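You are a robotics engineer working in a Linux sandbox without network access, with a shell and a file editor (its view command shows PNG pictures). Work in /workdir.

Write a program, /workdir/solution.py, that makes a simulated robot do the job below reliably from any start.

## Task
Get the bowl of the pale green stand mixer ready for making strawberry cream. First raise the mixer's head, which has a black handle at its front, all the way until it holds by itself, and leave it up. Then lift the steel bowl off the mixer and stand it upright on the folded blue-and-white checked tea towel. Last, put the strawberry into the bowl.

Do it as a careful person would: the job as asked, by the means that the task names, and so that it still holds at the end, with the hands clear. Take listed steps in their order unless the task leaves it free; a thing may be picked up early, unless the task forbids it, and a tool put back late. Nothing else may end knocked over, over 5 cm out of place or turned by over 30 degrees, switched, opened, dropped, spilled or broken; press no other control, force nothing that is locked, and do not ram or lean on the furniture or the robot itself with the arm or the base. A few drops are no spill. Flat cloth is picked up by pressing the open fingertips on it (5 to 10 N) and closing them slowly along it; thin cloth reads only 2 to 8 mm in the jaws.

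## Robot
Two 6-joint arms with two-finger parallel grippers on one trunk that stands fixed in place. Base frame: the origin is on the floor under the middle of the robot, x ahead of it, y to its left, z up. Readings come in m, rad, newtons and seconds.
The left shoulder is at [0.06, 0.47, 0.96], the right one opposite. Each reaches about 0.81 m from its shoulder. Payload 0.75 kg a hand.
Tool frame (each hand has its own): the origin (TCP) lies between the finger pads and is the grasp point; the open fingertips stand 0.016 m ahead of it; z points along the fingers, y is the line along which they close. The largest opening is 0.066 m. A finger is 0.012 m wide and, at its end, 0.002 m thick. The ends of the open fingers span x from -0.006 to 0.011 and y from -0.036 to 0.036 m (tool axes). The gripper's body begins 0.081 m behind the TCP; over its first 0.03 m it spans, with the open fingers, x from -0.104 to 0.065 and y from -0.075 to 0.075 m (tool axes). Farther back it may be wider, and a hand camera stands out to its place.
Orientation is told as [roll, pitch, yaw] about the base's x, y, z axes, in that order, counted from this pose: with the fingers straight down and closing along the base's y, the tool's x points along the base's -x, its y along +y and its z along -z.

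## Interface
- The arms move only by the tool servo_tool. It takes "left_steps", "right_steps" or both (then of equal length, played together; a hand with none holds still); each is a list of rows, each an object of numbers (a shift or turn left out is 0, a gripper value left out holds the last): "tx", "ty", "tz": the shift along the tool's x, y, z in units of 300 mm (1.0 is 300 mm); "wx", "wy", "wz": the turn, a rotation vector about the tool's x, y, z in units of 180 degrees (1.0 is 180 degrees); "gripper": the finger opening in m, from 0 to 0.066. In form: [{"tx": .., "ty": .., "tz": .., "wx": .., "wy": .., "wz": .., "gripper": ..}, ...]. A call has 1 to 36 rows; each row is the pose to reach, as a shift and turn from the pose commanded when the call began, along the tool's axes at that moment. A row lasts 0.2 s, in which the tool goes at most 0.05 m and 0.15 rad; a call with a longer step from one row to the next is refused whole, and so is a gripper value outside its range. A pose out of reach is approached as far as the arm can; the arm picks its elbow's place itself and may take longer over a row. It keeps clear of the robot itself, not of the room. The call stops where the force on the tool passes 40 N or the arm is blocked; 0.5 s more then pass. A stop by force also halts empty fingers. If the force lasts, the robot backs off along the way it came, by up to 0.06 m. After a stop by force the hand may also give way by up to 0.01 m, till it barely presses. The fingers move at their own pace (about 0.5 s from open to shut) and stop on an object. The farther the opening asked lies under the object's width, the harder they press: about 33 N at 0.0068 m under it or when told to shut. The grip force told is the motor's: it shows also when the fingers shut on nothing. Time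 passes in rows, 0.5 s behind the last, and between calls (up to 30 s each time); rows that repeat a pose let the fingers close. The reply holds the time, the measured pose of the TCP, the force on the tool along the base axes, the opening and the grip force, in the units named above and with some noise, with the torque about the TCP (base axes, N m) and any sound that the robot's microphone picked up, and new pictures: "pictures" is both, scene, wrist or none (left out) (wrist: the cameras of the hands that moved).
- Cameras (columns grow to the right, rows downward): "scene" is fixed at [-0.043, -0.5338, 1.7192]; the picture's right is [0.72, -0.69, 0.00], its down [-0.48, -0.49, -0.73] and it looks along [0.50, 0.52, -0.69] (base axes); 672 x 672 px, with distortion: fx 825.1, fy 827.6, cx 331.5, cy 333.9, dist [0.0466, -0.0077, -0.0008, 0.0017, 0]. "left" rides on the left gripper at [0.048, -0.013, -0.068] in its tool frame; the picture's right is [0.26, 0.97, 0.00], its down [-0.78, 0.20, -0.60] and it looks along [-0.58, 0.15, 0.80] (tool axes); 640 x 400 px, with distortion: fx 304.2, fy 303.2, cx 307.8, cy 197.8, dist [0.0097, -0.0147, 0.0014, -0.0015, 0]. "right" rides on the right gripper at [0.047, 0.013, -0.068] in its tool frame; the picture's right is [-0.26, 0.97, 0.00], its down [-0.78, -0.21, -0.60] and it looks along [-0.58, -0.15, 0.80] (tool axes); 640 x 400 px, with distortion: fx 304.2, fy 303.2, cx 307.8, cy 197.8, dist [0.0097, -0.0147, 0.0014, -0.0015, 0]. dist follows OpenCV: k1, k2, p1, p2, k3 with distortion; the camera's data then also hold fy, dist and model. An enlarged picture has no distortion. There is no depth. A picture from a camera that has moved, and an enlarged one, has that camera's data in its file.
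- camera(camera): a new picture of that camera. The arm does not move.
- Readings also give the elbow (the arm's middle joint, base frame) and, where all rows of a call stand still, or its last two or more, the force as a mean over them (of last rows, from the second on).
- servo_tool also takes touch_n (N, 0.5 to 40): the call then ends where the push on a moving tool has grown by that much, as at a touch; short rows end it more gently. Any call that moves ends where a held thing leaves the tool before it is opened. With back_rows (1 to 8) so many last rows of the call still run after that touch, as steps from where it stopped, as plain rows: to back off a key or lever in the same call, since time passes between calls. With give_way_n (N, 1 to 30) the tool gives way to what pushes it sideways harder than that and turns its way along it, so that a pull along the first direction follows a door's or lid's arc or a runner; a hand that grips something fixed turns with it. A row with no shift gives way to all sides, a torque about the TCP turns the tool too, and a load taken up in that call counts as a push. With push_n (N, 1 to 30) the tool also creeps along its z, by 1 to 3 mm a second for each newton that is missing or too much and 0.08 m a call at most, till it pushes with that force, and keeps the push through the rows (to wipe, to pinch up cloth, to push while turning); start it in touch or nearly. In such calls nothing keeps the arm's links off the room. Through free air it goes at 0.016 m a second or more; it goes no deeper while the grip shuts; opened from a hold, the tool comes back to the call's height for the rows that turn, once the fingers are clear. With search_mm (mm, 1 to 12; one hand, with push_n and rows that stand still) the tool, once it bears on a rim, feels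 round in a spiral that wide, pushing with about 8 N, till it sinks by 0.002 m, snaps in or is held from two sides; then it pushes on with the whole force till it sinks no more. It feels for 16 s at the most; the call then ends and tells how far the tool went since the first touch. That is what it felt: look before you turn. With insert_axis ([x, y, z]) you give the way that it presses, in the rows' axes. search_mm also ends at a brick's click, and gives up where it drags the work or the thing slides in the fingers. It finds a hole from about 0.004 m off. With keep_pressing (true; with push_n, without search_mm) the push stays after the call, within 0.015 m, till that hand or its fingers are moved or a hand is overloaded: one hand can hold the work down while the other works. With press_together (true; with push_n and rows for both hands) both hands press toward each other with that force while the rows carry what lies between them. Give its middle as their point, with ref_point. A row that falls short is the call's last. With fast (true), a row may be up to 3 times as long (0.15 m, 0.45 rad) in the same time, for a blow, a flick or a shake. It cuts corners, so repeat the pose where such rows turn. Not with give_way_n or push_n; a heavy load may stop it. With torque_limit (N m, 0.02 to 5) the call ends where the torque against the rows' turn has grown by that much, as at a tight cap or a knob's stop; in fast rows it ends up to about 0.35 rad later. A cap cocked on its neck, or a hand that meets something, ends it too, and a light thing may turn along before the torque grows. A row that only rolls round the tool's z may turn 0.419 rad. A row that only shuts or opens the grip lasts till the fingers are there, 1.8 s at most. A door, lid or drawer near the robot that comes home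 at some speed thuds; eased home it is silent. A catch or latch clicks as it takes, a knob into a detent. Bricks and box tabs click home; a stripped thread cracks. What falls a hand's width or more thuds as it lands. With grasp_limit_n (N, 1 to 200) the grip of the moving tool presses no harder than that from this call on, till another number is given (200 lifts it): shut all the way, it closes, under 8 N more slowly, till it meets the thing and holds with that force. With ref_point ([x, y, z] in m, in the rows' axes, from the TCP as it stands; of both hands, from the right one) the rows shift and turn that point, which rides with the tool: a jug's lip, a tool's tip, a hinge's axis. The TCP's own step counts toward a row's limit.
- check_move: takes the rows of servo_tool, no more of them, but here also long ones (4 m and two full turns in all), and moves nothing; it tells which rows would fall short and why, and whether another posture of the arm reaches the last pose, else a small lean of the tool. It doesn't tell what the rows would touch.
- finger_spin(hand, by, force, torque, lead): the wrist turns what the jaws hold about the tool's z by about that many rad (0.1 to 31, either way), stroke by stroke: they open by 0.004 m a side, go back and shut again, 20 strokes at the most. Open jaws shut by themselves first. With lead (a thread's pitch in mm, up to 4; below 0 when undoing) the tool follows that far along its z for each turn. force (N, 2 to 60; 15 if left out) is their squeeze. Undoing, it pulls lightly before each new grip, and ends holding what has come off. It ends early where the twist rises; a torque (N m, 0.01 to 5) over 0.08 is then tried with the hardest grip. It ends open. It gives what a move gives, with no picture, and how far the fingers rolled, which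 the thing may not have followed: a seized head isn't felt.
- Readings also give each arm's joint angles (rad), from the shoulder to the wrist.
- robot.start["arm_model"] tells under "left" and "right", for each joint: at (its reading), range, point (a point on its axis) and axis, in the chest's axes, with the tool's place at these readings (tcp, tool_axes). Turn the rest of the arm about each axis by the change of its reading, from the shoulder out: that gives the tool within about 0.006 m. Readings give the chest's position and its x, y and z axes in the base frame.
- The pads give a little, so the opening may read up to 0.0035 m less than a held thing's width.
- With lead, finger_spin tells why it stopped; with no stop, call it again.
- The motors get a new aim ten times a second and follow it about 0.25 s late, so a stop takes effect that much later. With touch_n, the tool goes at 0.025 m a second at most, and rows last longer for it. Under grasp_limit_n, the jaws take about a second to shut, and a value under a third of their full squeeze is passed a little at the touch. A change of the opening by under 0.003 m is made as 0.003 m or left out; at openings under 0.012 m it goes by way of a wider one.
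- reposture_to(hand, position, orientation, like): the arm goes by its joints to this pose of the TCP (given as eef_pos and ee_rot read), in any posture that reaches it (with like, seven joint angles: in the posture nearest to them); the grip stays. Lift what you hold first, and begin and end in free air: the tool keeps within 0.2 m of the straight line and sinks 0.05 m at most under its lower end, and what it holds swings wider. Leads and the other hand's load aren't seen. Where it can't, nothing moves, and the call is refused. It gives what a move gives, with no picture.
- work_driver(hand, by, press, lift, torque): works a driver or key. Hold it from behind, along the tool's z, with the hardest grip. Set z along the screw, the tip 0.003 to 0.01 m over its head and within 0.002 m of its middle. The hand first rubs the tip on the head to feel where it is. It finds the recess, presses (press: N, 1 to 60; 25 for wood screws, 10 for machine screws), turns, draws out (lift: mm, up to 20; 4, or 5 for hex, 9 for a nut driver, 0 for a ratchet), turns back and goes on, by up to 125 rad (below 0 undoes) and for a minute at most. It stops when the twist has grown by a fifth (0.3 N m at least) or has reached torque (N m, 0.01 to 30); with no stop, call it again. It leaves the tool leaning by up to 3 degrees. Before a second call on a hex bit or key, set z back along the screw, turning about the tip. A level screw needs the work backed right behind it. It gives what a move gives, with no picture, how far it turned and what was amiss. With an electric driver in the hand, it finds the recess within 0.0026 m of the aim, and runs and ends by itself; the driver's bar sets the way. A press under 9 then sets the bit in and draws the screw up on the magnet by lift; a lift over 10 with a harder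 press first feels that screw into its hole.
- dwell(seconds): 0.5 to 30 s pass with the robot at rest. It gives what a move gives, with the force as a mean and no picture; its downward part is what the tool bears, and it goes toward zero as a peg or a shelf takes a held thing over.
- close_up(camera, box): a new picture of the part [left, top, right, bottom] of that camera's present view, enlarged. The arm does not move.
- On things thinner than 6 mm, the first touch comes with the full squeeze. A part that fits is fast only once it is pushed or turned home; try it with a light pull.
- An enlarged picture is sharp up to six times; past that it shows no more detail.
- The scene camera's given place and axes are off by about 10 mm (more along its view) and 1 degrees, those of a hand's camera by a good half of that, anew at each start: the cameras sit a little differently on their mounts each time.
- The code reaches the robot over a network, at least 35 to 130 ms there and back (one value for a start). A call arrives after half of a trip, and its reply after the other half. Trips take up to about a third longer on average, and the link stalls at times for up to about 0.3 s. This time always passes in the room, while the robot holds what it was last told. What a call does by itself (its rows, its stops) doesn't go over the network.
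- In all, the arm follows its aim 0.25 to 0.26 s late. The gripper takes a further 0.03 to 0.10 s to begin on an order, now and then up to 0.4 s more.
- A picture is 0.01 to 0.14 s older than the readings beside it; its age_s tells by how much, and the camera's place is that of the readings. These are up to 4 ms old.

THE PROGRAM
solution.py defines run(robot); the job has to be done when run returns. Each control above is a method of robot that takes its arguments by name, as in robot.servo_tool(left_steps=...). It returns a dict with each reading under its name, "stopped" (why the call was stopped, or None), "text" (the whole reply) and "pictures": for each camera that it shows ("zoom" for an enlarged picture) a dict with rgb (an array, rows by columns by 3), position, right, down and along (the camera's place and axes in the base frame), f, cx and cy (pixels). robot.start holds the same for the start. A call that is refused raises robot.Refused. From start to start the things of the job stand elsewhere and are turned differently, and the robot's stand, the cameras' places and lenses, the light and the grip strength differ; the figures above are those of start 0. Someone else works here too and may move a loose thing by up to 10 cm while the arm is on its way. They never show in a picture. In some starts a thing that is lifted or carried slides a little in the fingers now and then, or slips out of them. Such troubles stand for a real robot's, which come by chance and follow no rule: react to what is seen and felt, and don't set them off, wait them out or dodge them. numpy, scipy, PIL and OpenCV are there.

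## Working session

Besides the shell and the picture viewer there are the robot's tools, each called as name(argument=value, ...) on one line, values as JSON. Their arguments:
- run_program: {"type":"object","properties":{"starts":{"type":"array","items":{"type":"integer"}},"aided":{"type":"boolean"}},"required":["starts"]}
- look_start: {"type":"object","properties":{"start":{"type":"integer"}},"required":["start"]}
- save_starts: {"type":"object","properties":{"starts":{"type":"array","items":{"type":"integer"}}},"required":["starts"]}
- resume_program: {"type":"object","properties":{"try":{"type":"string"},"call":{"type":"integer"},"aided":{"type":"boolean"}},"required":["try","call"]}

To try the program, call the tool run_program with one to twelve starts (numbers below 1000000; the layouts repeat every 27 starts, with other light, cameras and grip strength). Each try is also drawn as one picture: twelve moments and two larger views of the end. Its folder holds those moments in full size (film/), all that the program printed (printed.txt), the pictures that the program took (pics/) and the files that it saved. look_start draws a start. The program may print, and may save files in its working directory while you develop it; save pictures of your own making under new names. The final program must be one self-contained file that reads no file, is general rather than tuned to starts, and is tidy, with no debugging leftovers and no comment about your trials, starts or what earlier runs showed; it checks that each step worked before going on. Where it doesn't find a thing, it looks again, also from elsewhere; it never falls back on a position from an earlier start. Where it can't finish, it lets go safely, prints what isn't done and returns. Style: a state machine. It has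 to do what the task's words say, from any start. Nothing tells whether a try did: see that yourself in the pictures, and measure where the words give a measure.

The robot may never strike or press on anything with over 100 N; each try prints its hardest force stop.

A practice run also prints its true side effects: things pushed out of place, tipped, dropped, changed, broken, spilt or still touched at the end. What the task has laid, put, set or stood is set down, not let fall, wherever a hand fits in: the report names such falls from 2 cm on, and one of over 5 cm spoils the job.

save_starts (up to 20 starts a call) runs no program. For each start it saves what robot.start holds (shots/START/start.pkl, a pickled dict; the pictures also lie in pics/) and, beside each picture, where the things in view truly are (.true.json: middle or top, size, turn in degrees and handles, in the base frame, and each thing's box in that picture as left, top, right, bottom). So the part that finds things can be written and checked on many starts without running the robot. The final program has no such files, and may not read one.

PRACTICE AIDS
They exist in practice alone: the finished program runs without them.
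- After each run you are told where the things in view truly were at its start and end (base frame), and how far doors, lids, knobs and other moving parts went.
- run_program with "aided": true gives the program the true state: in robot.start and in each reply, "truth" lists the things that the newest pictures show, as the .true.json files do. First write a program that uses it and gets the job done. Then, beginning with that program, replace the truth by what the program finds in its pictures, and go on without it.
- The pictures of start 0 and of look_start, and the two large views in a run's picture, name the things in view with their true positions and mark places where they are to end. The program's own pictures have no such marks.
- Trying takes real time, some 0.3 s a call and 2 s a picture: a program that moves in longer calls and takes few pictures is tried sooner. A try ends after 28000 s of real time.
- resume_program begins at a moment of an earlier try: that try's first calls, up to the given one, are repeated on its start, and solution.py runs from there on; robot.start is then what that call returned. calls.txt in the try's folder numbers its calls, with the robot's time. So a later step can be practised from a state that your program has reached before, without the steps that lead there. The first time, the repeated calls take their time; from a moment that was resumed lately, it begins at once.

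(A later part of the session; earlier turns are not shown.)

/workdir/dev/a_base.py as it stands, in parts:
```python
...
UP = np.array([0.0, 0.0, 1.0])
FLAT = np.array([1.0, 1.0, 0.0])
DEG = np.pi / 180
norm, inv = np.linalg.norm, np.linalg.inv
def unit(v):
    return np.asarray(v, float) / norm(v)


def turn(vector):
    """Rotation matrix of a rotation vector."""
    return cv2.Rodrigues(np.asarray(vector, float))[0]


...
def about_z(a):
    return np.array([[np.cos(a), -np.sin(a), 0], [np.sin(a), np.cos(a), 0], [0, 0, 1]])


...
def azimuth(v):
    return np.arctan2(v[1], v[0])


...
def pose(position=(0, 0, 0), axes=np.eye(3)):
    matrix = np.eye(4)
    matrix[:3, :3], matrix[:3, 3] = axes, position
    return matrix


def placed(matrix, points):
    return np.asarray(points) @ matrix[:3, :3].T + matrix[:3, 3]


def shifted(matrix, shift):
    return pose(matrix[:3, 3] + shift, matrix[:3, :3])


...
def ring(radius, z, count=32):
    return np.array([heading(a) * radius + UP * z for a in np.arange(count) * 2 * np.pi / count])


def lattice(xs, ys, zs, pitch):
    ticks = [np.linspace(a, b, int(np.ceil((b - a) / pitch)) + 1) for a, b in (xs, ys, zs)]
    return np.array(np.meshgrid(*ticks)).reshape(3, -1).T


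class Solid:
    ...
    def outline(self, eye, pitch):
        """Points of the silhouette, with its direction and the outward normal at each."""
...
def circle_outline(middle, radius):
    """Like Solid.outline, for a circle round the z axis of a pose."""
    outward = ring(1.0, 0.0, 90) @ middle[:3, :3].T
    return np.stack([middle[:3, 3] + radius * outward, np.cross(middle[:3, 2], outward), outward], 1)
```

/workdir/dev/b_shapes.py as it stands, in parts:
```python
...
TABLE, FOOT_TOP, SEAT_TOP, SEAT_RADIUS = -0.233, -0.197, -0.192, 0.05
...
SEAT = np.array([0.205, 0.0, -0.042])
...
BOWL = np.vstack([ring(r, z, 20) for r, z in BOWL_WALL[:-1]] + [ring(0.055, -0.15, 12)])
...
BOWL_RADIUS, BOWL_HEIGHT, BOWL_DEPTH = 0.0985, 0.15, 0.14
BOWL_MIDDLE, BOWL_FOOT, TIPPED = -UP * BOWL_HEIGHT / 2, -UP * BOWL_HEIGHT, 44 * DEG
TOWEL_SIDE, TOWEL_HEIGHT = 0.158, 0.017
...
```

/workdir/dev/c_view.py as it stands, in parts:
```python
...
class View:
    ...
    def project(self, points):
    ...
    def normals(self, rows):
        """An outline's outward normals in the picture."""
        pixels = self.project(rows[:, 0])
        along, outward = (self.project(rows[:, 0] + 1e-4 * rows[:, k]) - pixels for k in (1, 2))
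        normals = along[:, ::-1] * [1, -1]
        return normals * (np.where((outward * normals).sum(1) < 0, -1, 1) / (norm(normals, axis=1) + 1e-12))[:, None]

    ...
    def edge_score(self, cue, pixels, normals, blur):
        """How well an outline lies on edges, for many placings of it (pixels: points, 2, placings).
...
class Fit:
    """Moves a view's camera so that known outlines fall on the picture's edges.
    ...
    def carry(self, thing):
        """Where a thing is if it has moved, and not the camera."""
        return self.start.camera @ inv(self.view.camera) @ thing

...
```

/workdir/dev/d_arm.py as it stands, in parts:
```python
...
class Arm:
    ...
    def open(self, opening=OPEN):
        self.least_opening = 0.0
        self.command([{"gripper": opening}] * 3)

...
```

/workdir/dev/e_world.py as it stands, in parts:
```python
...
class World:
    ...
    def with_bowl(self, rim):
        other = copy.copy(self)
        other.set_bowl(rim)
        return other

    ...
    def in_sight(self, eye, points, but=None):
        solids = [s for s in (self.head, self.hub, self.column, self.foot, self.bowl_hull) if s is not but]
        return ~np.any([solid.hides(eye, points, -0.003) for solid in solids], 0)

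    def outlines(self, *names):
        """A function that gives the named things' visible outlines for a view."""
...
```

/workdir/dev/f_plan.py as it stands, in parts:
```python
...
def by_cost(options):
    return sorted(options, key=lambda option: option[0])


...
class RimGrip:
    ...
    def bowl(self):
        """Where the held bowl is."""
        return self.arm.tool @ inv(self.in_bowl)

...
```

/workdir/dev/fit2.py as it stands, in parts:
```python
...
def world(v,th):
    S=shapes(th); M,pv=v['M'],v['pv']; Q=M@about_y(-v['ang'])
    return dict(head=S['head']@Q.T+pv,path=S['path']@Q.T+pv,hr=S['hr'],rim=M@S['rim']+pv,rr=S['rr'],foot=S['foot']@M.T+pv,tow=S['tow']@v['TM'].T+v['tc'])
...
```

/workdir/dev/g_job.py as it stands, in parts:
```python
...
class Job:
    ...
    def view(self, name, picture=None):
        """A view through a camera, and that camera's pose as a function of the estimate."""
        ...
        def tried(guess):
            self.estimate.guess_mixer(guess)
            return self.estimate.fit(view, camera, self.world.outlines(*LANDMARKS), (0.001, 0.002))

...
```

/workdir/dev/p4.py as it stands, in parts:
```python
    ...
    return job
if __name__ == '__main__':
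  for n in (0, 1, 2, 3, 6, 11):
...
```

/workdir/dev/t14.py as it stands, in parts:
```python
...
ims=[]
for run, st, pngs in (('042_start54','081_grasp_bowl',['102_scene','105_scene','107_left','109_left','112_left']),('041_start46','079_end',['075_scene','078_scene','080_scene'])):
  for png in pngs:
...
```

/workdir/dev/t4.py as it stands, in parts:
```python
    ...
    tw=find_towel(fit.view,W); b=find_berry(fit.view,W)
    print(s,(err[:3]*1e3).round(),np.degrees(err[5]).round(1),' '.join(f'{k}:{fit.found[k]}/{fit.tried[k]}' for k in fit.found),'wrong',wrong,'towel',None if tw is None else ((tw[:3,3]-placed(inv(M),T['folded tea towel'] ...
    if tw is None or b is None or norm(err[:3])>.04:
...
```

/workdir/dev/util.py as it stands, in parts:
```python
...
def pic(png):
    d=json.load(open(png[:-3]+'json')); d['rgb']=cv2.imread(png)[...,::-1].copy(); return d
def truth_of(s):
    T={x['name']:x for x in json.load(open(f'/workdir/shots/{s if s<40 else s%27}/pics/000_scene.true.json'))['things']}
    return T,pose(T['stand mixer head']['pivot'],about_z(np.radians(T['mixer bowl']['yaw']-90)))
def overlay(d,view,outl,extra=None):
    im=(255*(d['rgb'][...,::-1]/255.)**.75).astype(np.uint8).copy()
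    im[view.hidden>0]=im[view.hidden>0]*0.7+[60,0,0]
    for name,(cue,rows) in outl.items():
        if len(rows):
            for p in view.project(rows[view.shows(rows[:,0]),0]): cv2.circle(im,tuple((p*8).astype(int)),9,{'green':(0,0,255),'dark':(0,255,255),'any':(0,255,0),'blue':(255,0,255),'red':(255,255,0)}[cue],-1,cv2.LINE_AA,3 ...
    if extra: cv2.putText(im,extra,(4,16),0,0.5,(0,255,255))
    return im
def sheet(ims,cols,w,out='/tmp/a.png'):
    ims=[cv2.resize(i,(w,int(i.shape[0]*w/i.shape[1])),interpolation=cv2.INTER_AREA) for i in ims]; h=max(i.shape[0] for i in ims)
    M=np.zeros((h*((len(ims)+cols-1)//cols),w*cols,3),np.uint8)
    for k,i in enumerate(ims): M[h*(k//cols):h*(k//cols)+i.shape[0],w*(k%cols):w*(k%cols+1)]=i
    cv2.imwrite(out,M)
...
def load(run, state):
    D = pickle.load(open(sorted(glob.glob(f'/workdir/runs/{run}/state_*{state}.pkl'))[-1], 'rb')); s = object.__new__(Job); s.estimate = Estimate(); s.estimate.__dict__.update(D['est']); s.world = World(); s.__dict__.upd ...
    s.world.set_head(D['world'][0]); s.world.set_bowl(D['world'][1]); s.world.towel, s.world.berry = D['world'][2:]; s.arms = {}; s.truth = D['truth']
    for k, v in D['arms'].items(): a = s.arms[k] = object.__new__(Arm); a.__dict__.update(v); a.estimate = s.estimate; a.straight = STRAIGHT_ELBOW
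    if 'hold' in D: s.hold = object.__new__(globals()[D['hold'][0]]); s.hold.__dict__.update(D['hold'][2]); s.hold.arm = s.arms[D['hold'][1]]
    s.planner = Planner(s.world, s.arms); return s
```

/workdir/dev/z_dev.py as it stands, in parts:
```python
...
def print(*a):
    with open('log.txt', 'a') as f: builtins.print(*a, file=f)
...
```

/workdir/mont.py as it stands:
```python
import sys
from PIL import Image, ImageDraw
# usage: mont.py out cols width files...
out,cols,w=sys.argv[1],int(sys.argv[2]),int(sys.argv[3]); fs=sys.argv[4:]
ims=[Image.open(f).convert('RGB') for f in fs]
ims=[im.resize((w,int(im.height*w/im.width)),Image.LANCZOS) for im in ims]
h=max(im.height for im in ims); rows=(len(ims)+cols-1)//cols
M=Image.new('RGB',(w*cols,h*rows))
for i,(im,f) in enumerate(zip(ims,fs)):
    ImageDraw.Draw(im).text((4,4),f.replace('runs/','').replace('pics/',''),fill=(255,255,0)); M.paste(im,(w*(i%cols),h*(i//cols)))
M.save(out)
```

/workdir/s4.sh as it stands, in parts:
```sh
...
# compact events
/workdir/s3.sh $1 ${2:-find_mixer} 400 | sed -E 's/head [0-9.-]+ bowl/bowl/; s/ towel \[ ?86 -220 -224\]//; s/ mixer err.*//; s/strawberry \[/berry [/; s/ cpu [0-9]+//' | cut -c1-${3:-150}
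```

```bash
cd /workdir; sed -n '/^== check_bowl/,/^== grasp_bowl call 64/p' runs/047_start54/log.txt | sed -E 's/ +/ /g; s/ towel \[.*//' | cut -c1-200 | head -60; cd runs/047_start54; python ../../mont.py /tmp/a.png 3 500 fit_04[7-9].jpg fit_05*.jpg; ls fit_0[45]*
```

```text
== check_bowl call 43 cpu 8 head 49.6 bowl [ 205 0 -116] tilt 0 yaw 0 foot 0.79
 look#44 scene True head:113/121 handle:34/40 foot:15/22 shift [ 0. -0.5 -2. ] [0.1 0. 0.1] |z| 0.5 mixer err [-1. 14. -4. 19.]
* find_towel (array([ 87, -223]), 0)
 look#45 scene True head:112/121 handle:34/40 foot:19/22 shift [ 0. -0.1 -0.9] [0.1 0. 0. ] |z| 0.3 mixer err [-1. 14. -3. 19.]
* fit_bowl None
* fit_bowl None
* fit_bowl None
* fit_bowl None
* fit_bowl mid [ -61 -156 -121] foot [ -12 -157 -177] tilt 41.2
* fit_bowl mid [ -68 -155 -127] foot [ -18 -156 -183] tilt 41.4
* find_towel (array([ 87, -223]), 0)
== grasp_bowl call 45 cpu 12 head 49.6 bowl [ 205 0 -116] tilt 0 yaw 0 foot 0.79
* rim_grip left 345 -50 1 0 [ 87 -223 -66] -89
 #46 t=146 r rows=27 F=[10.9, 2.2, 7.5] w=0.0661 g=0.0 p [703 52 177] q [ 0.01 -0.34 1.59 0.03 1.85 -0. ]
 #47 t=151 l rows=23 F=[-10.8, 11.0, -8.4] w=0.0661 g=0.0 p [ 186 -183 300] q [-0.71 0.17 1.12 -0.16 0.55 -2.29]
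 look#48 left True head:131/154 handle:28/40 foot:7/18 rim:1/48 shift [ -4.4 -1.3 -11.6] [-2.3 4.4 -0. ] |z| 1.5 mixer err [-0. 13. -3. 18.]
 #49 t=154 l rows=10 F=[-2.8, 2.8, 1.9] w=0.0661 g=0.1 p [ 6 -223 97] q [-0.51 0.33 1.26 0.37 0.85 -2.28]
 look#50 left False head:0/0 handle:0/0 foot:2/2 rim:4/77 shift [0. 0. 0.] [0. 0. 0.] |z| 0.4 mixer err [-0. 13. -3. 18.]
 #51 t=156 l rows=8 F=[-19.4, 3.7, -7.9] w=0.0661 g=0.0 p [ -74 -250 120] q [-0.2 0.34 1.19 -0.29 0.86 -2.17]
 look#52 left False head:0/0 handle:0/0 foot:12/12 rim:6/90 shift [0. 0. 0.] [0. 0. 0.] |z| 0.8 mixer err [-0. 13. -3. 18.]
 #53 t=163 l rows=27 F=[19.2, -5.8, 3.1] w=0.0661 g=0.0 p [ -32 -298 69] q [-0.32 0.23 1.41 0.05 0.94 0.17]
 look#54 left False head:36/45 handle:0/0 foot:2/4 rim:5/90 shift [0. 0. 0.] [0. 0. 0.] |z| 1.3 mixer err [-0. 13. -3. 18.]
* rim_grip left 345 -50 1 0 [ 87 -223 -66] -89
 #55 t=173 l rows=36 F=[-8.7, -0.1, -3.9] w=0.0661 g=0.1 p [ -81 -277 24] q [ 0.01 0.61 1.09 -0.87 1.3 -1.69]
 #56 t=181 l rows=36 F=[0.2, -1.1, -8.6] w=0.0661 g=0.0 p [ -91 -254 41] q [ 0.04 0.7 0.99 -1.07 1.33 -2.14]
 #57 t=184 l rows=14 F=[4.1, 1.0, 4.9] w=0.0661 g=0.1 p [ -98 -249 24] q [ 0.05 0.74 0.99 -1.14 1.31 -2.19]
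 look#58 left False rim:6/27 foot:6/18 shift [0. 0. 0.] [0. 0. 0.] |z| 1.2 mixer err [-0. 13. -3. 18.]
Trouble: the bowl's rim is not where it was.
== recover call 58 cpu 18 head 49.6 bowl [ 205 0 -116] tilt 0 yaw 0 foot 0.79
== check_head call 58 cpu 18 head 49.6 bowl [ 205 0 -116] tilt 0 yaw 0 foot 0.79
 look#59 scene True rim:83/90 foot:24/44 shift [-0.3 0.2 -0. ] [ 0. -0. -0.] |z| 0.2 mixer err [-1. 13. -3. 18.]
* find_head 49.6
== check_bowl call 59 cpu 19 head 49.6 bowl [ 205 0 -116] tilt 0 yaw 0 foot 0.79
 look#60 scene True head:125/141 handle:33/40 foot:28/44 shift [-0.1 -0.2 -0.1] [0. 0. 0.] |z| 0.1 mixer err [-1. 13. -3. 18.]
* fit_bowl None
* fit_bowl None
* fit_bowl None
* fit_bowl None
* fit_bowl mid [ -65 -222 -123] foot [ -15 -222 -179] tilt 41.2
* fit_bowl mid [ -71 -222 -128] foot [ -21 -222 -184] tilt 41.3
* find_towel (array([ 87, -223]), 0)
== grasp_bowl call 60 cpu 22 head 49.6 bowl [ 205 0 -116] tilt 0 yaw 0 foot 0.79
* rim_grip left 345 -50 1 0 [ 87 -223 -66] -74
 #61 t=200 l rows=23 F=[23.3, 2.9, -1.2] w=0.0661 g=0.1 p [ -98 -316 23] q [ 0.15 0.58 1.29 -1.16 1.35 -2.01]
 look#62 left False rim:7/27 foot:6/19 shift [0. 0. 0.] [0. 0. 0.] |z| 1.2 mixer err [-1. 13. -3. 18.]
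Trouble: the bowl's rim is not where it was.
== recover call 62 cpu 28 head 49.6 bowl [ 205 0 -116] tilt 0 yaw 0 foot 0.79
== check_head call 62 cpu 28 head 49.6 bowl [ 205 0 -116] tilt 0 yaw 0 foot 0.79
 look#63 scene True rim:90/90 foot:25/44 shift [-0.3 0.2 -0. ] [ 0. -0. -0.] |z| 0.2 mixer err [-1. 13. -3. 18.]
* find_head 49.6
== check_bowl call 63 cpu 29 head 49.6 bowl [ 205 0 -116] tilt 0 yaw 0 foot 0.79
 look#64 scene True head:126/141 handle:34/40 foot:28/44 shift [-0.1 -0.2 -0.1] [0. 0. 0.] |z| 0.1 mixer err [-1. 13. -3. 18.]
* fit_bowl None
* fit_bowl None
* fit_bowl None
* fit_bowl None
* fit_bowl mid [ -77 -222 -134] foot [ -28 -223 -190] tilt 41.2
* fit_bowl mid [ -78 -222 -134] foot [ -28 -223 -190] tilt 41.3
* find_towel (array([ 87, -223]), 0)
== grasp_bowl call 64 cpu 32 head 49.6 bowl [ 205 0 -116] tilt 0 yaw 0 foot 0.79
fit_043.jpg
fit_044.jpg
fit_045.jpg
fit_048.jpg
fit_050.jpg
fit_052.jpg
fit_054.jpg
fit_058.jpg
fit_059.jpg
```

View /tmp/a.png

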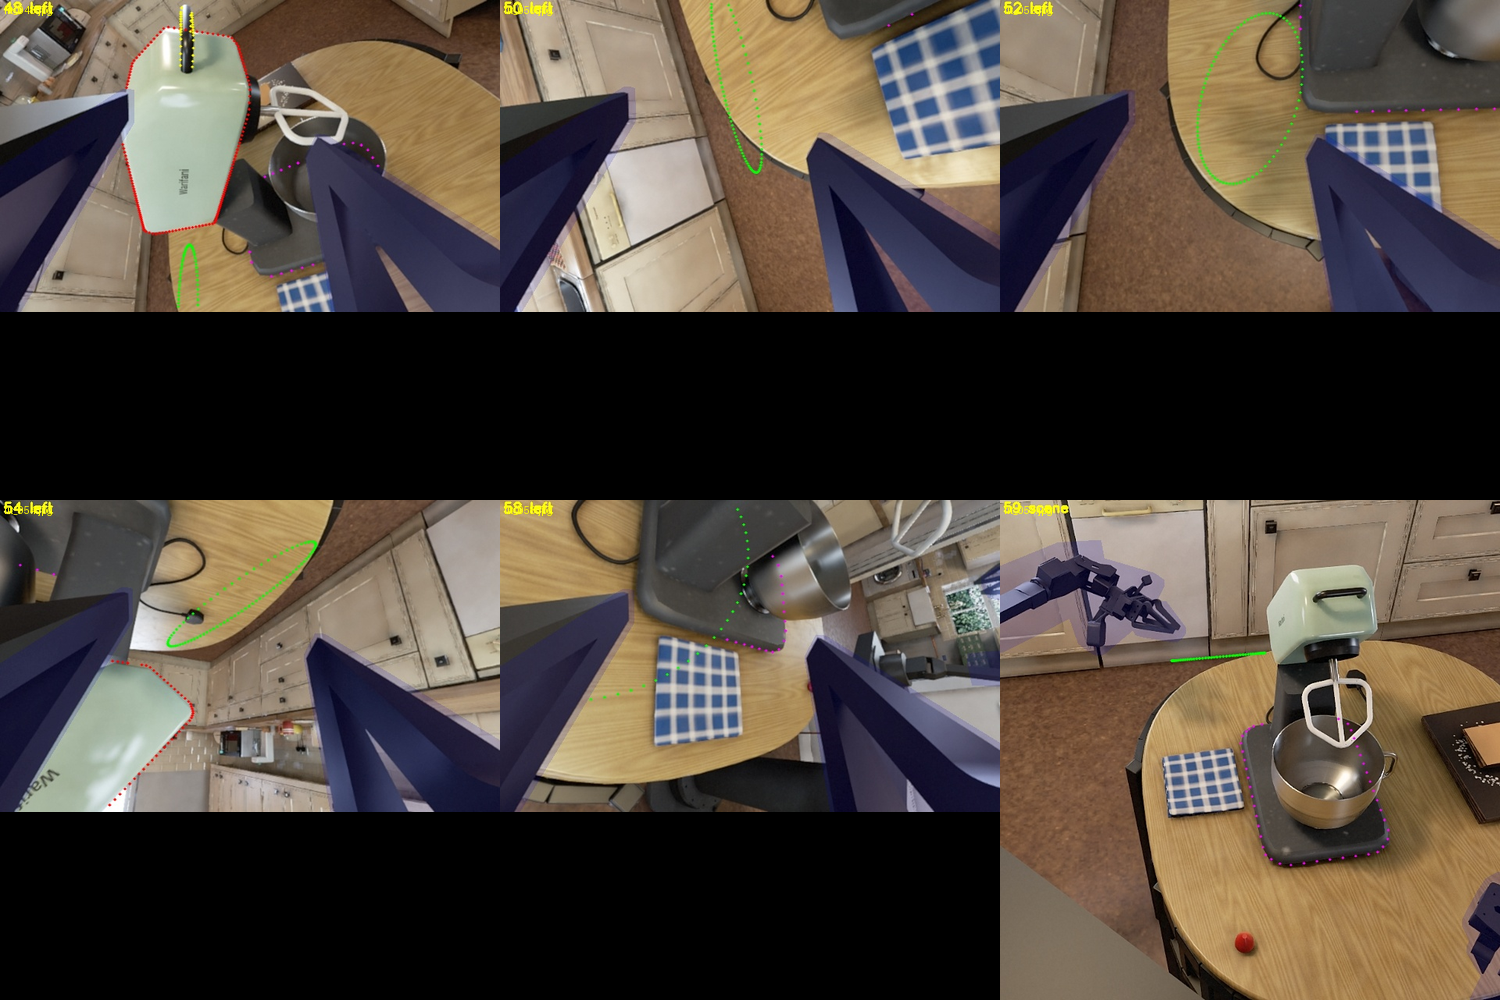

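```bash
cd /workdir; sed -n '/^== check_bowl/,/^== grasp_bowl call 53/p' runs/047_start56/log.txt | sed -E 's/ +/ /g; s/ towel \[.*//; s/ mixer err.*//' | cut -c1-170 | head -60
```

```text
== check_bowl call 34 cpu 7 head 48.9 bowl [ 205 0 -116] tilt 0 yaw 0 foot 0.79
 look#35 scene True head:139/164 handle:16/40 foot:25/33 shift [-6.5 4.4 -0.6] [-0.1 -0.1 -0.3] |z| 0.8
* find_towel (array([ 84, -221]), 0)
 look#36 scene True head:140/164 handle:14/40 foot:25/33 shift [-2.8 1.7 -0.5] [-0. -0. -0.1] |z| 0.5
* fit_bowl mid [ 203 0 -117] foot [ 203 1 -192] tilt 0.4
* find_towel (array([ 84, -221]), 0)
== grasp_bowl call 36 cpu 8 head 48.9 bowl [ 205 0 -116] tilt 0 yaw 0 foot 0.79
* rim_grip right 270 50 -1 15 [ 84 -221 -66] 15
 #37 t=68 r rows=23 F=[0.0, -2.1, 2.1] w=0.066 g=0.0 p [ 276 -112 10] q [ 0.79 0.1 2. -1.22 0.34 -2.2 ]
 look#38 right True rim:28/39 foot:14/23 shift [-0.2 -0.3 -0.9] [ 0.1 -0.2 -0. ] |z| 0.4
 #39 t=70 r rows=5 F=[-11.5, -8.1, 2.7] w=0.066 g=0.1 p [ 235 -106 -19] q [ 0.76 0.26 1.87 -1.3 0.28 -2.12]
 #40 t=71 r rows=2 F=[2.0, -0.9, 3.0] w=0.066 g=0.0 p [ 238 -102 -21] q [ 0.76 0.26 1.88 -1.33 0.3 -2.09]
 #41 t=72 r rows=2 F=[-1.9, -0.2, 3.5] w=0.066 g=0.0 p [ 237 -108 -23] q [ 0.77 0.26 1.88 -1.32 0.28 -2.11]
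 #42 t=73 r rows=3 F=[-0.7, -0.9, 1.7] w=0.036 g=0.1 p [ 238 -109 -24] q [ 0.77 0.26 1.88 -1.29 0.28 -2.14]
 #43 t=77 r rows=19 F=[-11.6, -8.6, 3.1] w=0.036 g=0.1 p [184 -95 -62] q [ 0.67 0.46 1.66 -0.38 0.13 -2.89]
 #44 t=79 r rows=3 F=[-10.6, -8.4, 2.4] w=0.0054 g=31.6 p [184 -94 -63] q [ 0.67 0.47 1.66 -0.32 0.13 -2.93]
== carry_bowl call 44 cpu 16 head 48.9 bowl [ 207 -1 -116] tilt 1 yaw -1 foot 0.79
Trouble: the right arm cannot follow its way.
== recover call 44 cpu 16 head 48.9 bowl [ 207 -1 -116] tilt 1 yaw -1 foot 0.79
== stand_bowl call 44 cpu 16 head 48.9 bowl [ 207 -1 -116] tilt 1 yaw -1 foot 0.79
Trouble: the right arm cannot follow its way.
== recover call 44 cpu 16 head 48.9 bowl [ 207 -1 -116] tilt 1 yaw -1 foot 0.79
* let go head 48.9 bowl [ 207 -1 -116] tilt 1 yaw -1 foot 0.79
 #45 t=80 r rows=1 F=[1.0, -0.2, -1.1] w=0.0054 g=31.0 p [184 -94 -63] q [ 0.67 0.47 1.66 -0.32 0.13 -2.93]
 #46 t=81 r rows=3 F=[0.6, 0.1, -2.3] w=0.0364 g=0.0 p [184 -94 -63] q [ 0.67 0.47 1.66 -0.32 0.13 -2.93]
 #47 t=82 r rows=3 F=[0.1, -0.4, -1.2] w=0.066 g=0.0 p [185 -94 -64] q [ 0.67 0.47 1.66 -0.33 0.14 -2.93]
== check_head call 47 cpu 16 head 48.9 bowl [ 206 0 -116] tilt 0 yaw -1 foot 0.791
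 look#48 scene False rim:9/49 foot:24/29 shift [-0.4 0.1 -0.1] [-0. -0. -0.] |z| 0.1
* find_head 48.7
== check_bowl call 48 cpu 17 head 48.9 bowl [ 206 0 -116] tilt 0 yaw -1 foot 0.791
 look#49 scene True head:143/164 handle:14/40 foot:23/29 shift [-1.7 1.1 -0.2] [-0. -0. -0.1] |z| 0.4
* find_towel (array([ 84, -221]), 0)
 look#50 scene True head:143/164 handle:14/40 foot:22/29 shift [-1.2 0.8 -0.2] [-0. -0. -0.] |z| 0.3
* fit_bowl mid [ 203 -1 -116] foot [ 203 -2 -191] tilt 0.4
* find_towel (array([ 84, -221]), 0)
== grasp_bowl call 50 cpu 18 head 48.9 bowl [ 206 0 -116] tilt 0 yaw -1 foot 0.791
* rim_grip right 270 50 -1 15 [ 84 -221 -66] 15
Trouble: the right arm has no free way.
== recover call 50 cpu 27 head 48.9 bowl [ 206 0 -116] tilt 0 yaw -1 foot 0.791
== check_head call 50 cpu 27 head 48.9 bowl [ 206 0 -116] tilt 0 yaw -1 foot 0.791
 look#51 scene True rim:51/52 foot:25/30 shift [-0.2 0. -0.2] [-0. -0. -0.] |z| 0.1
* find_head 48.8
== check_bowl call 51 cpu 28 head 48.9 bowl [ 206 0 -116] tilt 0 yaw -1 foot 0.791
 look#52 scene True head:143/164 handle:15/40 foot:23/30 shift [-0.9 0.7 -0.1] [-0. -0. -0.] |z| 0.2
* find_towel (array([ 84, -221]), 0)
 look#53 scene True head:145/164 handle:14/40 foot:23/30 shift [-0.7 0.5 -0.1] [-0. -0. -0.] |z| 0.2
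* fit_bowl mid [ 203 0 -117] foot [ 203 0 -192] tilt 0.3
* find_towel (array([ 84, -221]), 0)
== grasp_bowl call 53 cpu 29 head 48.9 bowl [ 206 0 -116] tilt 0 yaw -1 foot 0.791
== check_bowl call 54 cpu 39 head 48.9 bowl [ 206 0 -116] tilt 0 yaw -1 foot 0.791
 look#55 scene True head:149/164 handle:14/40 foot:23/30 shift [-0.7 0.5 -0.1] [-0. -0. -0.] |z| 0.2
* find_towel (array([ 84, -221]), 0)
 look#56 scene True head:148/164 handle:14/40 foot:24/30 shift [-0.4 0.4 -0.1] [-0. -0. -0.] |z| 0.1
* fit_bowl mid [ 203 0 -117] foot [ 203 0 -192] tilt 0.2
* find_towel (array([ 84, -221]), 0)
== grasp_bowl call 56 cpu 40 head 48.9 bowl [ 206 0 -116] tilt 0 yaw -1 foot 0.791
* rim_grip right 270 50 -1 15 [ 84 -221 -66] 15
Trouble: the right arm has no free way.
== recover call 56 cpu 51 head 48.9 bowl [ 206 0 -116] tilt 0 yaw -1 foot 0.791
== check_head call 56 cpu 51 head 48.9 bowl [ 206 0 -116] tilt 0 yaw -1 foot 0.791
```

```bash
cd /workdir; sed -n '/^== grasp_berry/,/^== grasp_berry call 205/p' runs/047_start65/log.txt | sed -E 's/ +/ /g; s/ towel \[.*straw/ /; s/ mixer err.*//' | grep -v -E 'fit_bowl|find_head|check_' | cut -c1-170 | head -50
```

```text
== grasp_berry call 182 cpu 88 head 48.3 bowl [ 85 -200 -140] tilt 0 yaw 99 foot 0.767 berry [ 382 -148 -214]
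* berry_grip left tilt 40 goal [ 85 -159 -173] 31 [-1. 0.7 1.3 -0. 0.4 0. ] [-0.6 0.7 1.1 0. 0.9 -0. ]
 #183 t=512 l rows=30 F=[1.3, -2.8, 5.1] w=0.0657 g=0.0 p [ 376 -210 -134] q [-1.03 0.73 1.34 -0.01 0.37 0.02]
 look#184 left False head:0/0 handle:0/0 foot:0/12 rim:0/0 shift [0. 0. 0.] [0. 0. 0.] |z| 0.4
* follow [ 390 -140 -215] shift [0 0 1]
 #186 t=516 l rows=16 F=[3.1, -5.6, 5.3] w=0.0657 g=0.1 p [ 378 -172 -177] q [-1.01 0.93 1.1 -0.06 0.41 0.08]
 #187 t=519 l rows=11 F=[-1.6, 2.6, 4.5] w=0.0657 g=0.2 p [ 382 -168 -178] q [-1.02 0.95 1.06 -0.04 0.44 0.05]
* follow [ 390 -139 -215] shift [0 0 1]
Trouble: the left arm cannot follow its way.
== recover call 188 cpu 93 head 48.3 bowl [ 85 -200 -140] tilt 0 yaw 99 foot 0.767 berry [ 382 -148 -214]
* let go head 48.3 bowl [ 85 -200 -140] tilt 0 yaw 99 foot 0.767 berry [ 382 -148 -214]
 #189 t=520 l rows=3 F=[-1.2, 2.2, 4.7] w=0.0456 g=0.0 p [ 383 -168 -179] q [-1.02 0.95 1.06 -0.04 0.44 0.05]
 #190 t=527 l rows=31 F=[10.5, -19.2, -3.0] w=0.0456 g=0.1 p [ 370 -227 -50] q [-1.02 0.54 1.37 -0.04 0.53 0.06]
 #191 t=528 l rows=3 F=[10.1, -19.8, -3.7] w=0.0657 g=0.0 p [ 368 -228 -51] q [-1.02 0.54 1.37 -0.04 0.53 0.06]
 look#192 scene True rim:52/54 foot:9/18 shift [ 0.2 0.8 -0.2] [ 0. -0. 0.] |z| 0.3
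 look#193 scene True head:140/165 handle:39/40 foot:9/17 shift [ 0.5 -0. -0.4] [-0. -0. 0.] |z| 0.3
* find_towel None
 look#194 scene True head:138/165 handle:38/40 foot:9/17 rim:50/54 shift [ 0.5 0. -0.3] [-0. -0. 0.] |z| 0.2
* find_berry [ 394 -148 -215]
== grasp_berry call 194 cpu 94 head 48.3 bowl [ 85 -200 -140] tilt 0 yaw 99 foot 0.767 berry [ 382 -148 -214]
* berry_grip left tilt 40 goal [ 86 -162 -173] 31 [-1. 0.7 1.3 -0. 0.4 0. ] [-0.6 0.6 1.1 0. 0.9 -0. ]
 #195 t=536 l rows=5 F=[-8.5, 17.9, 3.6] w=0.0657 g=0.1 p [ 374 -212 -135] q [-1.02 0.72 1.36 -0.03 0.36 0.04]
 look#196 left False head:0/0 handle:0/0 foot:1/13 rim:0/0 shift [0. 0. 0.] [0. 0. 0.] |z| 0.3
* follow [ 389 -140 -215] shift [ 0 0 -1]
 #198 t=540 l rows=16 F=[2.9, -3.8, 4.4] w=0.0657 g=0.1 p [ 381 -168 -178] q [-1.02 0.95 1.07 -0.04 0.42 0.06]
* follow [ 390 -140 -215] shift [0 0 0]
Trouble: the left arm cannot follow its way.
== recover call 199 cpu 99 head 48.3 bowl [ 85 -200 -140] tilt 0 yaw 99 foot 0.767 berry [ 382 -148 -214]
* let go head 48.3 bowl [ 85 -200 -140] tilt 0 yaw 99 foot 0.767 berry [ 382 -148 -214]
 #200 t=541 l rows=3 F=[-1.8, 2.3, 3.8] w=0.0456 g=0.1 p [ 381 -168 -180] q [-1.02 0.95 1.07 -0.04 0.42 0.06]
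 #201 t=548 l rows=30 F=[9.8, -18.2, -3.6] w=0.0456 g=0.1 p [ 367 -231 -51] q [-1.02 0.53 1.4 -0.05 0.52 0.06]
 #202 t=549 l rows=3 F=[3.8, -6.5, -5.1] w=0.0657 g=0.1 p [ 367 -233 -51] q [-1.02 0.53 1.4 -0.05 0.53 0.07]
 look#203 scene True rim:51/55 foot:9/17 shift [ 0. 0.4 -0.1] [ 0. -0. 0.] |z| 0.1
 look#204 scene True head:143/165 handle:38/40 foot:9/17 shift [ 0.3 -0.1 0.1] [0. 0. 0.] |z| 0.1
* find_towel None
 look#205 scene True head:140/165 handle:38/40 foot:9/17 rim:50/55 shift [ 0.2 -0.3 0. ] [ 0. 0. -0.] |z| 0.1
* find_berry [ 394 -148 -215]
== grasp_berry call 205 cpu 100 head 48.3 bowl [ 85 -200 -140] tilt 0 yaw 99 foot 0.767 berry [ 382 -148 -214]
== grasp_berry call 220 cpu 106 head 48.3 bowl [ 85 -200 -140] tilt 0 yaw 99 foot 0.767 berry [ 382 -148 -214]
* berry_grip left tilt 40 goal [ 87 -161 -173] 31 [-1. 0.7 1.3 -0. 0.4 0. ] [-0.6 0.6 1.1 0. 0.9 -0. ]
 #221 t=584 l rows=5 F=[-9.2, 17.6, 4.0] w=0.0657 g=0.2 p [ 376 -210 -135] q [-1.02 0.72 1.35 -0.05 0.37 0.06]
 look#222 left False head:0/0 handle:0/0 foot:2/11 rim:0/0 shift [0. 0. 0.] [0. 0. 0.] |z| 0.7
* follow [ 390 -139 -215] shift [0 0 0]
 #224 t=588 l rows=16 F=[4.9, -5.3, 5.3] w=0.0657 g=0.0 p [ 380 -166 -176] q [-1.02 0.95 1.06 -0.04 0.43 0.06]
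* follow [ 391 -140 -215] shift [0 0 1]
Trouble: the left arm cannot follow its way.
== recover call 225 cpu 111 head 48.3 bowl [ 85 -200 -140] tilt 0 yaw 99 foot 0.767 berry [ 382 -148 -214]
* let go head 48.3 bowl [ 85 -200 -140] tilt 0 yaw 99 foot 0.767 berry [ 382 -148 -214]
 #226 t=590 l rows=3 F=[0.5, -1.1, 3.2] w=0.0456 g=0.0 p [ 382 -167 -177] q [-1.02 0.95 1.06 -0.05 0.43 0.07]
 #227 t=596 l rows=30 F=[9.3, -19.0, -3.4] w=0.0456 g=0.0 p [ 366 -230 -50] q [-1.01 0.53 1.39 -0.05 0.53 0.07]
```

```bash
cd /workdir; python - <<'E'
import pickle
s=pickle.load(open('shots/0/start.pkl','rb')); print(s['arm_model']['right']['range']); print(s['arm_model']['left']['range'])
E
for s in 57 64 65 55; do echo $s; sed -n '/dropped/,/^== grasp_berry/p' runs/047_start$s/log.txt | grep -E 'dropped|^== (check_bowl|carry_bowl|stand_bowl|grasp_berry)|fit_bowl mid|rim_grip|let go|Trouble|look.*(left|right)' | sed -E 's/ +/ /g; s/ towel \[.*//; s/ mixer err.*//; s/head [0-9.]+ bowl//; s/ cpu [0-9]+//; s/ shift.*//' | cut -c1-120 | head -42; done
```

```text
[[-3.05433, 3.05433], [-1.81514, 1.22173], [0.0, 0.0], [0.03491, 3.10669], [-3.05433, 3.05433], [-1.8326, 2.19911], [-3.05433, 3.05433]]
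[[-3.05433, 3.05433], [-1.81514, 1.22173], [0.0, 0.0], [0.03491, 3.10669], [-3.05433, 3.05433], [-1.8326, 2.19911], [-3.05433, 3.05433]]
57
* dropped -0.1170618556701031  [ 177 -116 -122] tilt 0 yaw 5 foot 0.785
Trouble: rehearsed slip.
* let go  [ 177 -116 -122] tilt 0 yaw 5 foot 0.785
== check_bowl call 52  [ 177 -116 -122] tilt 0 yaw 5 foot 0.785
* fit_bowl mid [ 184 -114 -122] foot [ 184 -114 -197] tilt 0.2
* rim_grip right 300 40 -1 0 [ 89 -219 -66] 25
 look#58 right True rim:16/22 foot:7/8
== carry_bowl call 62  [ 185 -112 -120] tilt 2 yaw -1 foot 0.78
== stand_bowl call 70  [ 81 -216 -119] tilt 6 yaw 15 foot 0.773
* let go  [ 79 -221 -136] tilt 6 yaw 14 foot 0.758
== check_bowl call 88  [ 72 -227 -140] tilt 0 yaw 21 foot 0.767
* fit_bowl mid [ 84 -226 -141] foot [ 84 -226 -216] tilt 0.3
== grasp_berry call 92  [ 72 -227 -140] tilt 0 yaw 21 foot 0.767
64
* dropped -0.1454123711340206  [ 242 -185 -148] tilt 44 yaw -20 foot 0.696
Trouble: rehearsed slip.
* let go  [ 242 -185 -148] tilt 44 yaw -20 foot 0.696
== check_bowl call 52  [ 242 -187 -148] tilt 44 yaw -25 foot 0.696
* fit_bowl mid [ 354 -149 -121] foot [ 304 -149 -177] tilt 41.3
 look#58 right True head:106/128 handle:0/0 foot:10/16
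* fit_bowl mid [ 181 -16 -141] foot [ 181 -77 -184] tilt 55.0
 look#60 right False head:23/70 handle:0/0 foot:9/20
* fit_bowl mid [ 179 -290 -114] foot [ 180 -249 -177] tilt 33.3
* fit_bowl mid [ 180 -303 -123] foot [ 181 -262 -186] tilt 33.6
* rim_grip left 195 -20 1 0 [ 82 -220 -66] 69
 look#65 left True head:91/119 handle:31/37 foot:23/37 rim:0/0
 look#67 left False head:0/0 handle:0/0 foot:1/7 rim:10/90
 look#69 left False head:0/0 handle:0/0 foot:0/9 rim:11/74
 look#72 left False head:0/0 handle:0/0 foot:0/0 rim:19/90
* rim_grip left 345 20 -1 0 [ 82 -220 -66] -51
 look#74 left False rim:10/50 foot:1/25
Trouble: the bowl's rim is not where it was.
== check_bowl call 75  [ 242 -187 -148] tilt 44 yaw -25 foot 0.696
 look#80 left True head:47/55 handle:0/0 foot:15/25
 look#82 left True head:74/98 handle:0/0 foot:6/25
 look#85 right False head:8/8 handle:0/0 foot:1/15
 look#87 right False head:0/0 handle:0/0 foot:1/6
* fit_bowl mid [ 235 -402 -144] foot [ 191 -358 -187] tilt 55.4
* fit_bowl mid [ 244 -412 -118] foot [ 204 -370 -165] tilt 50.9
* rim_grip left 165 0 1 0 [ 82 -220 -66] 95
 look#90 left False rim:2/26 foot:2/9
Trouble: the bowl's rim is not where it was.
== check_bowl call 91  [ 242 -187 -148] tilt 44 yaw -25 foot 0.696
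* fit_bowl mid [ 220 -212 -126] foot [ 175 -184 -179] tilt 44.7
* fit_bowl mid [ 227 -203 -133] foot [ 183 -174 -187] tilt 44.5
* rim_grip left 195 0 1 0 [ 82 -220 -66] 59
 look#95 left False rim:5/27 foot:4/5
Trouble: the bowl's rim is not where it was.
== check_bowl call 96  [ 242 -187 -148] tilt 44 yaw -25 foot 0.696
* fit_bowl mid [ 233 -197 -140] foot [ 189 -168 -193] tilt 44.6
* fit_bowl mid [ 235 -195 -142] foot [ 191 -167 -195] tilt 44.4
* rim_grip left 195 0 1 0 [ 82 -220 -66] 66
 look#99 left True rim:23/23 foot:1/6
== carry_bowl call 103  [ 258 -198 -147] tilt 44 yaw -39 foot 0.695
== stand_bowl call 110  [ 94 -217 -123] tilt 3 yaw 10 foot 0.777
* let go  [ 95 -212 -134] tilt 7 yaw 6 foot 0.757
65
* dropped -0.1284020618556701  [ 165 -134 -122] tilt 1 yaw 24 foot 0.784
Trouble: rehearsed slip.
* let go  [ 165 -143 -122] tilt 7 yaw 24 foot 0.767
== check_bowl call 133  [ 209 -192 -135] tilt 49 yaw 26 foot 0.693
* fit_bowl mid [ 48 -230 -152] foot [ 89 -230 -214] tilt 33.2
* rim_grip left 225 40 -1 0 [ 90 -220 -66] -24
 look#139 left True head:116/138 handle:20/39 foot:6/18 rim:4/31
 look#141 left False head:0/0 handle:0/0 foot:0/11 rim:13/86
 look#144 left False head:0/0 handle:0/0 foot:0/0 rim:6/89
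 look#148 left False head:0/0 handle:0/0 foot:3/15 rim:9/86
* rim_grip left 315 -40 1 0 [ 90 -220 -66] -24
 look#151 left False rim:5/22 foot:0/5
Trouble: the bowl's rim is not where it was.
== check_bowl call 152  [ 209 -192 -135] tilt 49 yaw 26 foot 0.693
* fit_bowl mid [ 213 -185 -148] foot [ 171 -145 -196] tilt 50.1
* fit_bowl mid [ 221 -186 -145] foot [ 182 -148 -197] tilt 46.6
* rim_grip left 180 -10 1 0 [ 90 -220 -66] 88
 look#155 left True rim:25/26 foot:2/7
== carry_bowl call 159  [ 222 -199 -137] tilt 38 yaw 28 foot 0.704
* fit_bowl mid [ 97 -222 -120] foot [ 112 -224 -194] tilt 11.4
== stand_bowl call 166  [ 85 -219 -136] tilt 1 yaw 99 foot 0.768
* let go  [ 85 -209 -136] tilt 8 yaw 99 foot 0.754
== check_bowl call 180  [ 85 -200 -140] tilt 0 yaw 99 foot 0.767
* fit_bowl mid [ 93 -200 -141] foot [ 93 -200 -216] tilt 0.4
== grasp_berry call 182  [ 85 -200 -140] tilt 0 yaw 99 foot 0.767
55
* dropped -0.16190721649484535  [ 209 -192 -154] tilt 13 yaw -94 foot 0.728
Trouble: rehearsed slip.
* let go  [ 209 -192 -154] tilt 13 yaw -94 foot 0.728
== check_bowl call 64  [ 209 -192 -154] tilt 13 yaw -94 foot 0.728
* fit_bowl mid [ 221 -192 -144] foot [ 209 -194 -218] tilt 9.6
* rim_grip left 330 0 -1 0 [ 85 -219 -66] 24
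 look#67 left False rim:5/58 foot:1/8
Trouble: the bowl's rim is not where it was.
== check_bowl call 68  [ 227 -211 -157] tilt 0 yaw -83 foot 0.75
* fit_bowl mid [ 228 -212 -159] foot [ 228 -211 -234] tilt 0.4
* rim_grip left 0 0 -1 0 [ 85 -219 -66] -6
 look#71 left True rim:44/54 foot:0/6
== carry_bowl call 79  [ 218 -214 -155] tilt 3 yaw -78 foot 0.744
== stand_bowl call 85  [ 82 -223 -117] tilt 1 yaw -18 foot 0.787
* let go  [ 82 -225 -140] tilt 1 yaw -18 foot 0.765
== check_bowl call 99  [ 83 -229 -140] tilt 0 yaw -17 foot 0.767
* fit_bowl mid [ 85 -227 -141] foot [ 85 -227 -216] tilt 0.0
== grasp_berry call 101  [ 83 -229 -140] tilt 0 yaw -17 foot 0.767
```

```bash
cd /workdir/dev; cat > t15.py <<'E'
from util import *
import re, os
def cases():
    for run in ['047_start64','047_start65','047_start55','047_start57','047_start54','042_start54','041_start46','042_start66','040_start49']:
        calls=[int(l.split()[0]) for l in open(f'../runs/{run}/calls.txt') if 'camera' in l]
        pngs=[p for p in sorted(glob.glob(f'../runs/{run}/pics/*.png')) if '/000_' not in p]
        if run.startswith('041'): yield run,'078_finish','../runs/041_start46/pics/080_scene.png',None; continue
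        m=dict(zip(calls,pngs)); states=sorted(glob.glob(f'../runs/{run}/state_*_check_bowl.pkl'))
        prev=None
        for f in states[:4]:
            n=int(f.split('state_')[1][:3]); k=min((c for c in m if c>n and 'scene' in m[c]), default=None)
            if k==n+1: yield run, f'{n:03d}_check_bowl', m[k], None
def truth(s):
    T=s.truth; H=T['stand mixer head']; M=pose(H['pivot'], about_z(azimuth(np.cross(UP,H['axis'])))); b=T['mixer bowl']
    c=placed(inv(M), b['centre']); h=placed(inv(M), b['handles'][0]); return c-0.0185*unit(h-c), b['tilt']
def resting(world, rim, lean):
    axes = turn(lean) @ about_z(azimuth(world.bowl[:3, 0]))
    return pose(rim * FLAT + UP * (TABLE + TOWEL_HEIGHT / 2 - (BOWL @ axes[2]).min()), axes)
def outl(world):
    def f(view):
        r=world.outlines('rim')(view); rows=world.bowl_hull.outline(view.eye,0.008)
        rows=rows[placed(inv(world.bowl),rows[:,0])[:,2]<-0.005]
        r['body']=('any',rows[world.in_sight(view.eye,rows[:,0])] if len(rows) else rows); return r
    return f
if __name__=='__main__':
  ims=[]
  for run,st,png,_ in cases():
    s=load(run,st); s.hold=None; d=pic(png); view,_=s.view('scene',d); world=s.world; tm,tt=truth(s); t=time.time()
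    centre=(SEAT+world.towel[:3,3])/2; shifts=lattice((-0.24,0.24),(-0.28,0.28),(0,0),0.012)
    G=[]
    for lean in [np.zeros(3)]+list(ring(TIPPED,0,16)):
        g=resting(world,centre,lean); w=world.with_bowl(g)
        rim=circle_outline(g,BOWL_RADIUS)[::2]; body=w.bowl_hull.outline(view.eye,0.012); body=body[placed(inv(g),body[:,0])[:,2]<-0.005]
        if abs(unit(g[:3,3]-view.eye)@g[:3,2])<0.25: rim=rim[::2]
        rows=np.vstack([rim,body])
        sc=view.edge_score('any',view.project(rows[:,:1]+shifts).swapaxes(1,2),view.normals(rows),3)/len(rows)
        G.append((-sc.max(),shifted(g,shifts[sc.argmax()])))
    R=[]
    for c,g in by_cost(G)[:6]:
        for k in range(2):
            fit=Fit(view,outl(world.with_bowl(g)),np.diag([0.012,0.012,0.015,0.15,0.15,0.001]),g[:3,3]); g=fit.carry(g)
        R.append((-sum(fit.found.values())/(sum(fit.tried.values())+30),round(-c,2),fit,g))
    R=by_cost(R)
    print(run,st,'true',(tm*1e3).round(),tt,round(time.time()-t,1))
    last=None
    for c,c0,fit,g in R:
        mid=placed(g,BOWL_MIDDLE)
        if last is None or norm(mid-last)>0.03:
            print('   ',round(-c,2),c0,' '.join(f'{k}:{fit.found[k]}/{fit.tried[k]}' for k in fit.found),'err',round(norm(mid-tm)*1e3),'tilt',round(np.arccos(min(g[2,2],1))/DEG))
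            if last is not None: break
            last=mid
    ims.append(overlay(d,view,outl(world.with_bowl(R[0][3]))(view),run[4:]+' '+st[:3]))
  sheet(ims,7,250)
E
python t15.py
```

```text
047_start64 033_check_bowl true [ 205.    0. -120.] 0 1.7
    0.53 0.46 rim:78/90 body:7/39 err 45 tilt 2
    0.48 0.46 rim:64/90 body:23/63 err 361 tilt 53
047_start64 052_check_bowl true [ 240. -185. -153.] 44 1.6
    0.57 0.47 rim:40/53 body:39/55 err 13 tilt 41
    0.35 0.48 rim:44/90 body:9/30 err 58 tilt 47
047_start64 075_check_bowl true [ 240. -185. -153.] 44 1.6
    0.48 0.54 rim:54/90 body:35/66 err 45 tilt 46
    0.38 0.54 rim:31/90 body:41/72 err 22 tilt 39
047_start64 091_check_bowl true [ 240. -185. -153.] 44 1.6
    0.48 0.56 rim:52/90 body:36/62 err 42 tilt 45
    0.44 0.57 rim:34/90 body:49/70 err 21 tilt 39
047_start65 069_check_bowl true [ 206.   -0. -120.] 0 1.5
    0.39 0.51 rim:36/90 body:32/56 err 240 tilt 47
047_start65 099_check_bowl true [ 204.  -13. -120.] 0 1.4
    0.47 0.52 rim:26/34 body:8/8 err 359 tilt 43
    0.42 0.53 rim:33/70 body:33/56 err 229 tilt 47
047_start65 133_check_bowl true [ 204. -184. -151.] 49 1.4
    0.65 0.61 rim:42/47 body:28/30 err 38 tilt 44
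    0.46 0.48 rim:12/36 body:48/65 err 69 tilt 41
047_start65 152_check_bowl true [ 204. -184. -151.] 49 1.5
    0.77 0.59 rim:89/90 body:47/56 err 19 tilt 51
    0.59 0.59 rim:49/90 body:52/52 err 42 tilt 37
047_start55 042_check_bowl true [ 205.   -0. -120.] 0 1.4
    0.49 0.51 rim:39/81 body:43/56 err 86 tilt 39
    0.48 0.53 rim:57/90 body:27/54 err 8 tilt 2
047_start55 064_check_bowl true [ 209. -192. -154.] 13 1.4
    0.78 0.58 rim:86/90 body:51/56 err 11 tilt 11
047_start55 068_check_bowl true [ 227. -211. -161.] 0 1.4
    0.64 0.63 rim:72/83 body:43/66 err 19 tilt 2
    0.51 0.54 rim:62/87 body:21/47 err 38 tilt 49
047_start55 099_check_bowl true [  83. -228. -144.] 0 1.2
    0.45 0.52 rim:41/57 body:7/19 err 24 tilt 47
    0.34 0.52 rim:11/17 body:12/20 err 190 tilt 57
047_start57 033_check_bowl true [ 205.    0. -120.] 0 1.4
    0.64 0.46 rim:31/31 body:23/24 err 66 tilt 4
    0.41 0.48 rim:52/90 body:24/67 err 307 tilt 40
047_start57 052_check_bowl true [ 177. -116. -126.] 0 1.3
    0.52 0.49 rim:15/15 body:29/39 err 55 tilt 6
    0.51 0.48 rim:34/41 body:28/50 err 42 tilt 49
047_start57 088_check_bowl true [  72. -226. -144.] 0 1.4
    0.46 0.52 rim:32/50 body:12/15 err 21 tilt 52
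    0.45 0.56 rim:25/43 body:20/26 err 93 tilt 47
047_start57 117_check_bowl true [  72. -226. -144.] 0 1.5
    0.65 0.6 rim:88/90 body:30/62 err 6 tilt 1
    0.5 0.51 rim:54/90 body:32/52 err 32 tilt 51
047_start54 043_check_bowl true [ 205.    0. -120.] 0 1.5
    0.39 0.52 rim:32/90 body:36/56 err 279 tilt 38
    0.29 0.48 rim:27/90 body:17/30 err 229 tilt 42
047_start54 059_check_bowl true [ 205.    0. -120.] 0 1.2
    0.44 0.52 rim:38/54 body:2/7 err 239 tilt 35
    0.4 0.55 rim:24/56 body:31/52 err 215 tilt 46
047_start54 063_check_bowl true [ 205.    0. -120.] 0 1.2
    0.52 0.51 rim:73/90 body:18/54 err 15 tilt 2
    0.44 0.52 rim:38/54 body:2/7 err 239 tilt 36
047_start54 067_check_bowl true [ 205.    0. -120.] 0 1.1
    0.55 0.52 rim:77/90 body:19/54 err 15 tilt 2
    0.44 0.52 rim:38/54 body:2/7 err 240 tilt 35
042_start54 045_check_bowl true [ 205.    0. -120.] 0 1.5
    0.36 0.49 rim:38/90 body:30/70 err 289 tilt 39
    0.29 0.48 rim:31/90 body:14/34 err 228 tilt 42
042_start54 078_check_bowl true [ 129. -247. -136.] 44 1.4
    0.67 0.61 rim:52/58 body:27/30 err 15 tilt 37
    0.57 0.53 rim:47/63 body:14/14 err 33 tilt 30
042_start54 088_check_bowl true [ 129. -247. -136.] 44 1.7
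    0.69 0.66 rim:67/73 body:14/14 err 12 tilt 40
    0.49 0.55 rim:43/79 body:32/44 err 27 tilt 47
042_start54 097_check_bowl true [ 129. -247. -136.] 44 1.6
    0.74 0.57 rim:77/77 body:23/28 err 14 tilt 39
    0.44 0.6 rim:30/49 body:8/8 err 339 tilt 31
041_start46 078_finish true [ 217. -218. -153.] 43 1.4
    0.6 0.6 rim:79/90 body:30/63 err 17 tilt 44
    0.45 0.59 rim:53/90 body:16/34 err 37 tilt 45
042_start66 033_check_bowl true [ 205.    0. -120.] 0 1.6
    0.52 0.5 rim:67/90 body:23/53 err 26 tilt 3
    0.51 0.5 rim:43/90 body:49/62 err 78 tilt 51
042_start66 055_check_bowl true [  72. -252. -144.] 0 1.4
    0.62 0.44 rim:83/90 body:23/52 err 17 tilt 1
    0.45 0.46 rim:51/90 body:15/26 err 30 tilt 34
042_start66 085_check_bowl true [  86. -223. -144.] 0 1.3
    0.39 0.47 rim:24/52 body:20/30 err 191 tilt 43
    0.32 0.41 rim:37/81 body:3/14 err 156 tilt 42
042_start66 116_check_bowl true [  86. -223. -144.] 0 1.5
    0.64 0.46 rim:85/90 body:25/52 err 22 tilt 2
    0.43 0.43 rim:46/90 body:14/18 err 30 tilt 35
040_start49 044_check_bowl true [ 205.    0. -120.] 0 1.4
    0.34 0.44 rim:30/73 body:22/51 err 410 tilt 45
    0.34 0.44 rim:51/90 body:9/58 err 342 tilt 63
040_start49 063_check_bowl true [ 184.  -97. -126.] 0 1.3
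    0.53 0.56 rim:75/90 body:19/56 err 25 tilt 1
    0.41 0.48 rim:25/59 body:34/55 err 199 tilt 50
040_start49 068_check_bowl true [ 184.  -97. -126.] 0 1.4
    0.53 0.52 rim:52/90 body:27/30 err 36 tilt 45
    0.31 0.48 rim:40/90 body:17/63 err 291 tilt 50
040_start49 099_check_bowl true [ 113. -204. -144.] 0 1.4
    0.66 0.62 rim:87/90 body:35/66 err 9 tilt 0
    0.58 0.48 rim:40/49 body:47/72 err 50 tilt 73
```

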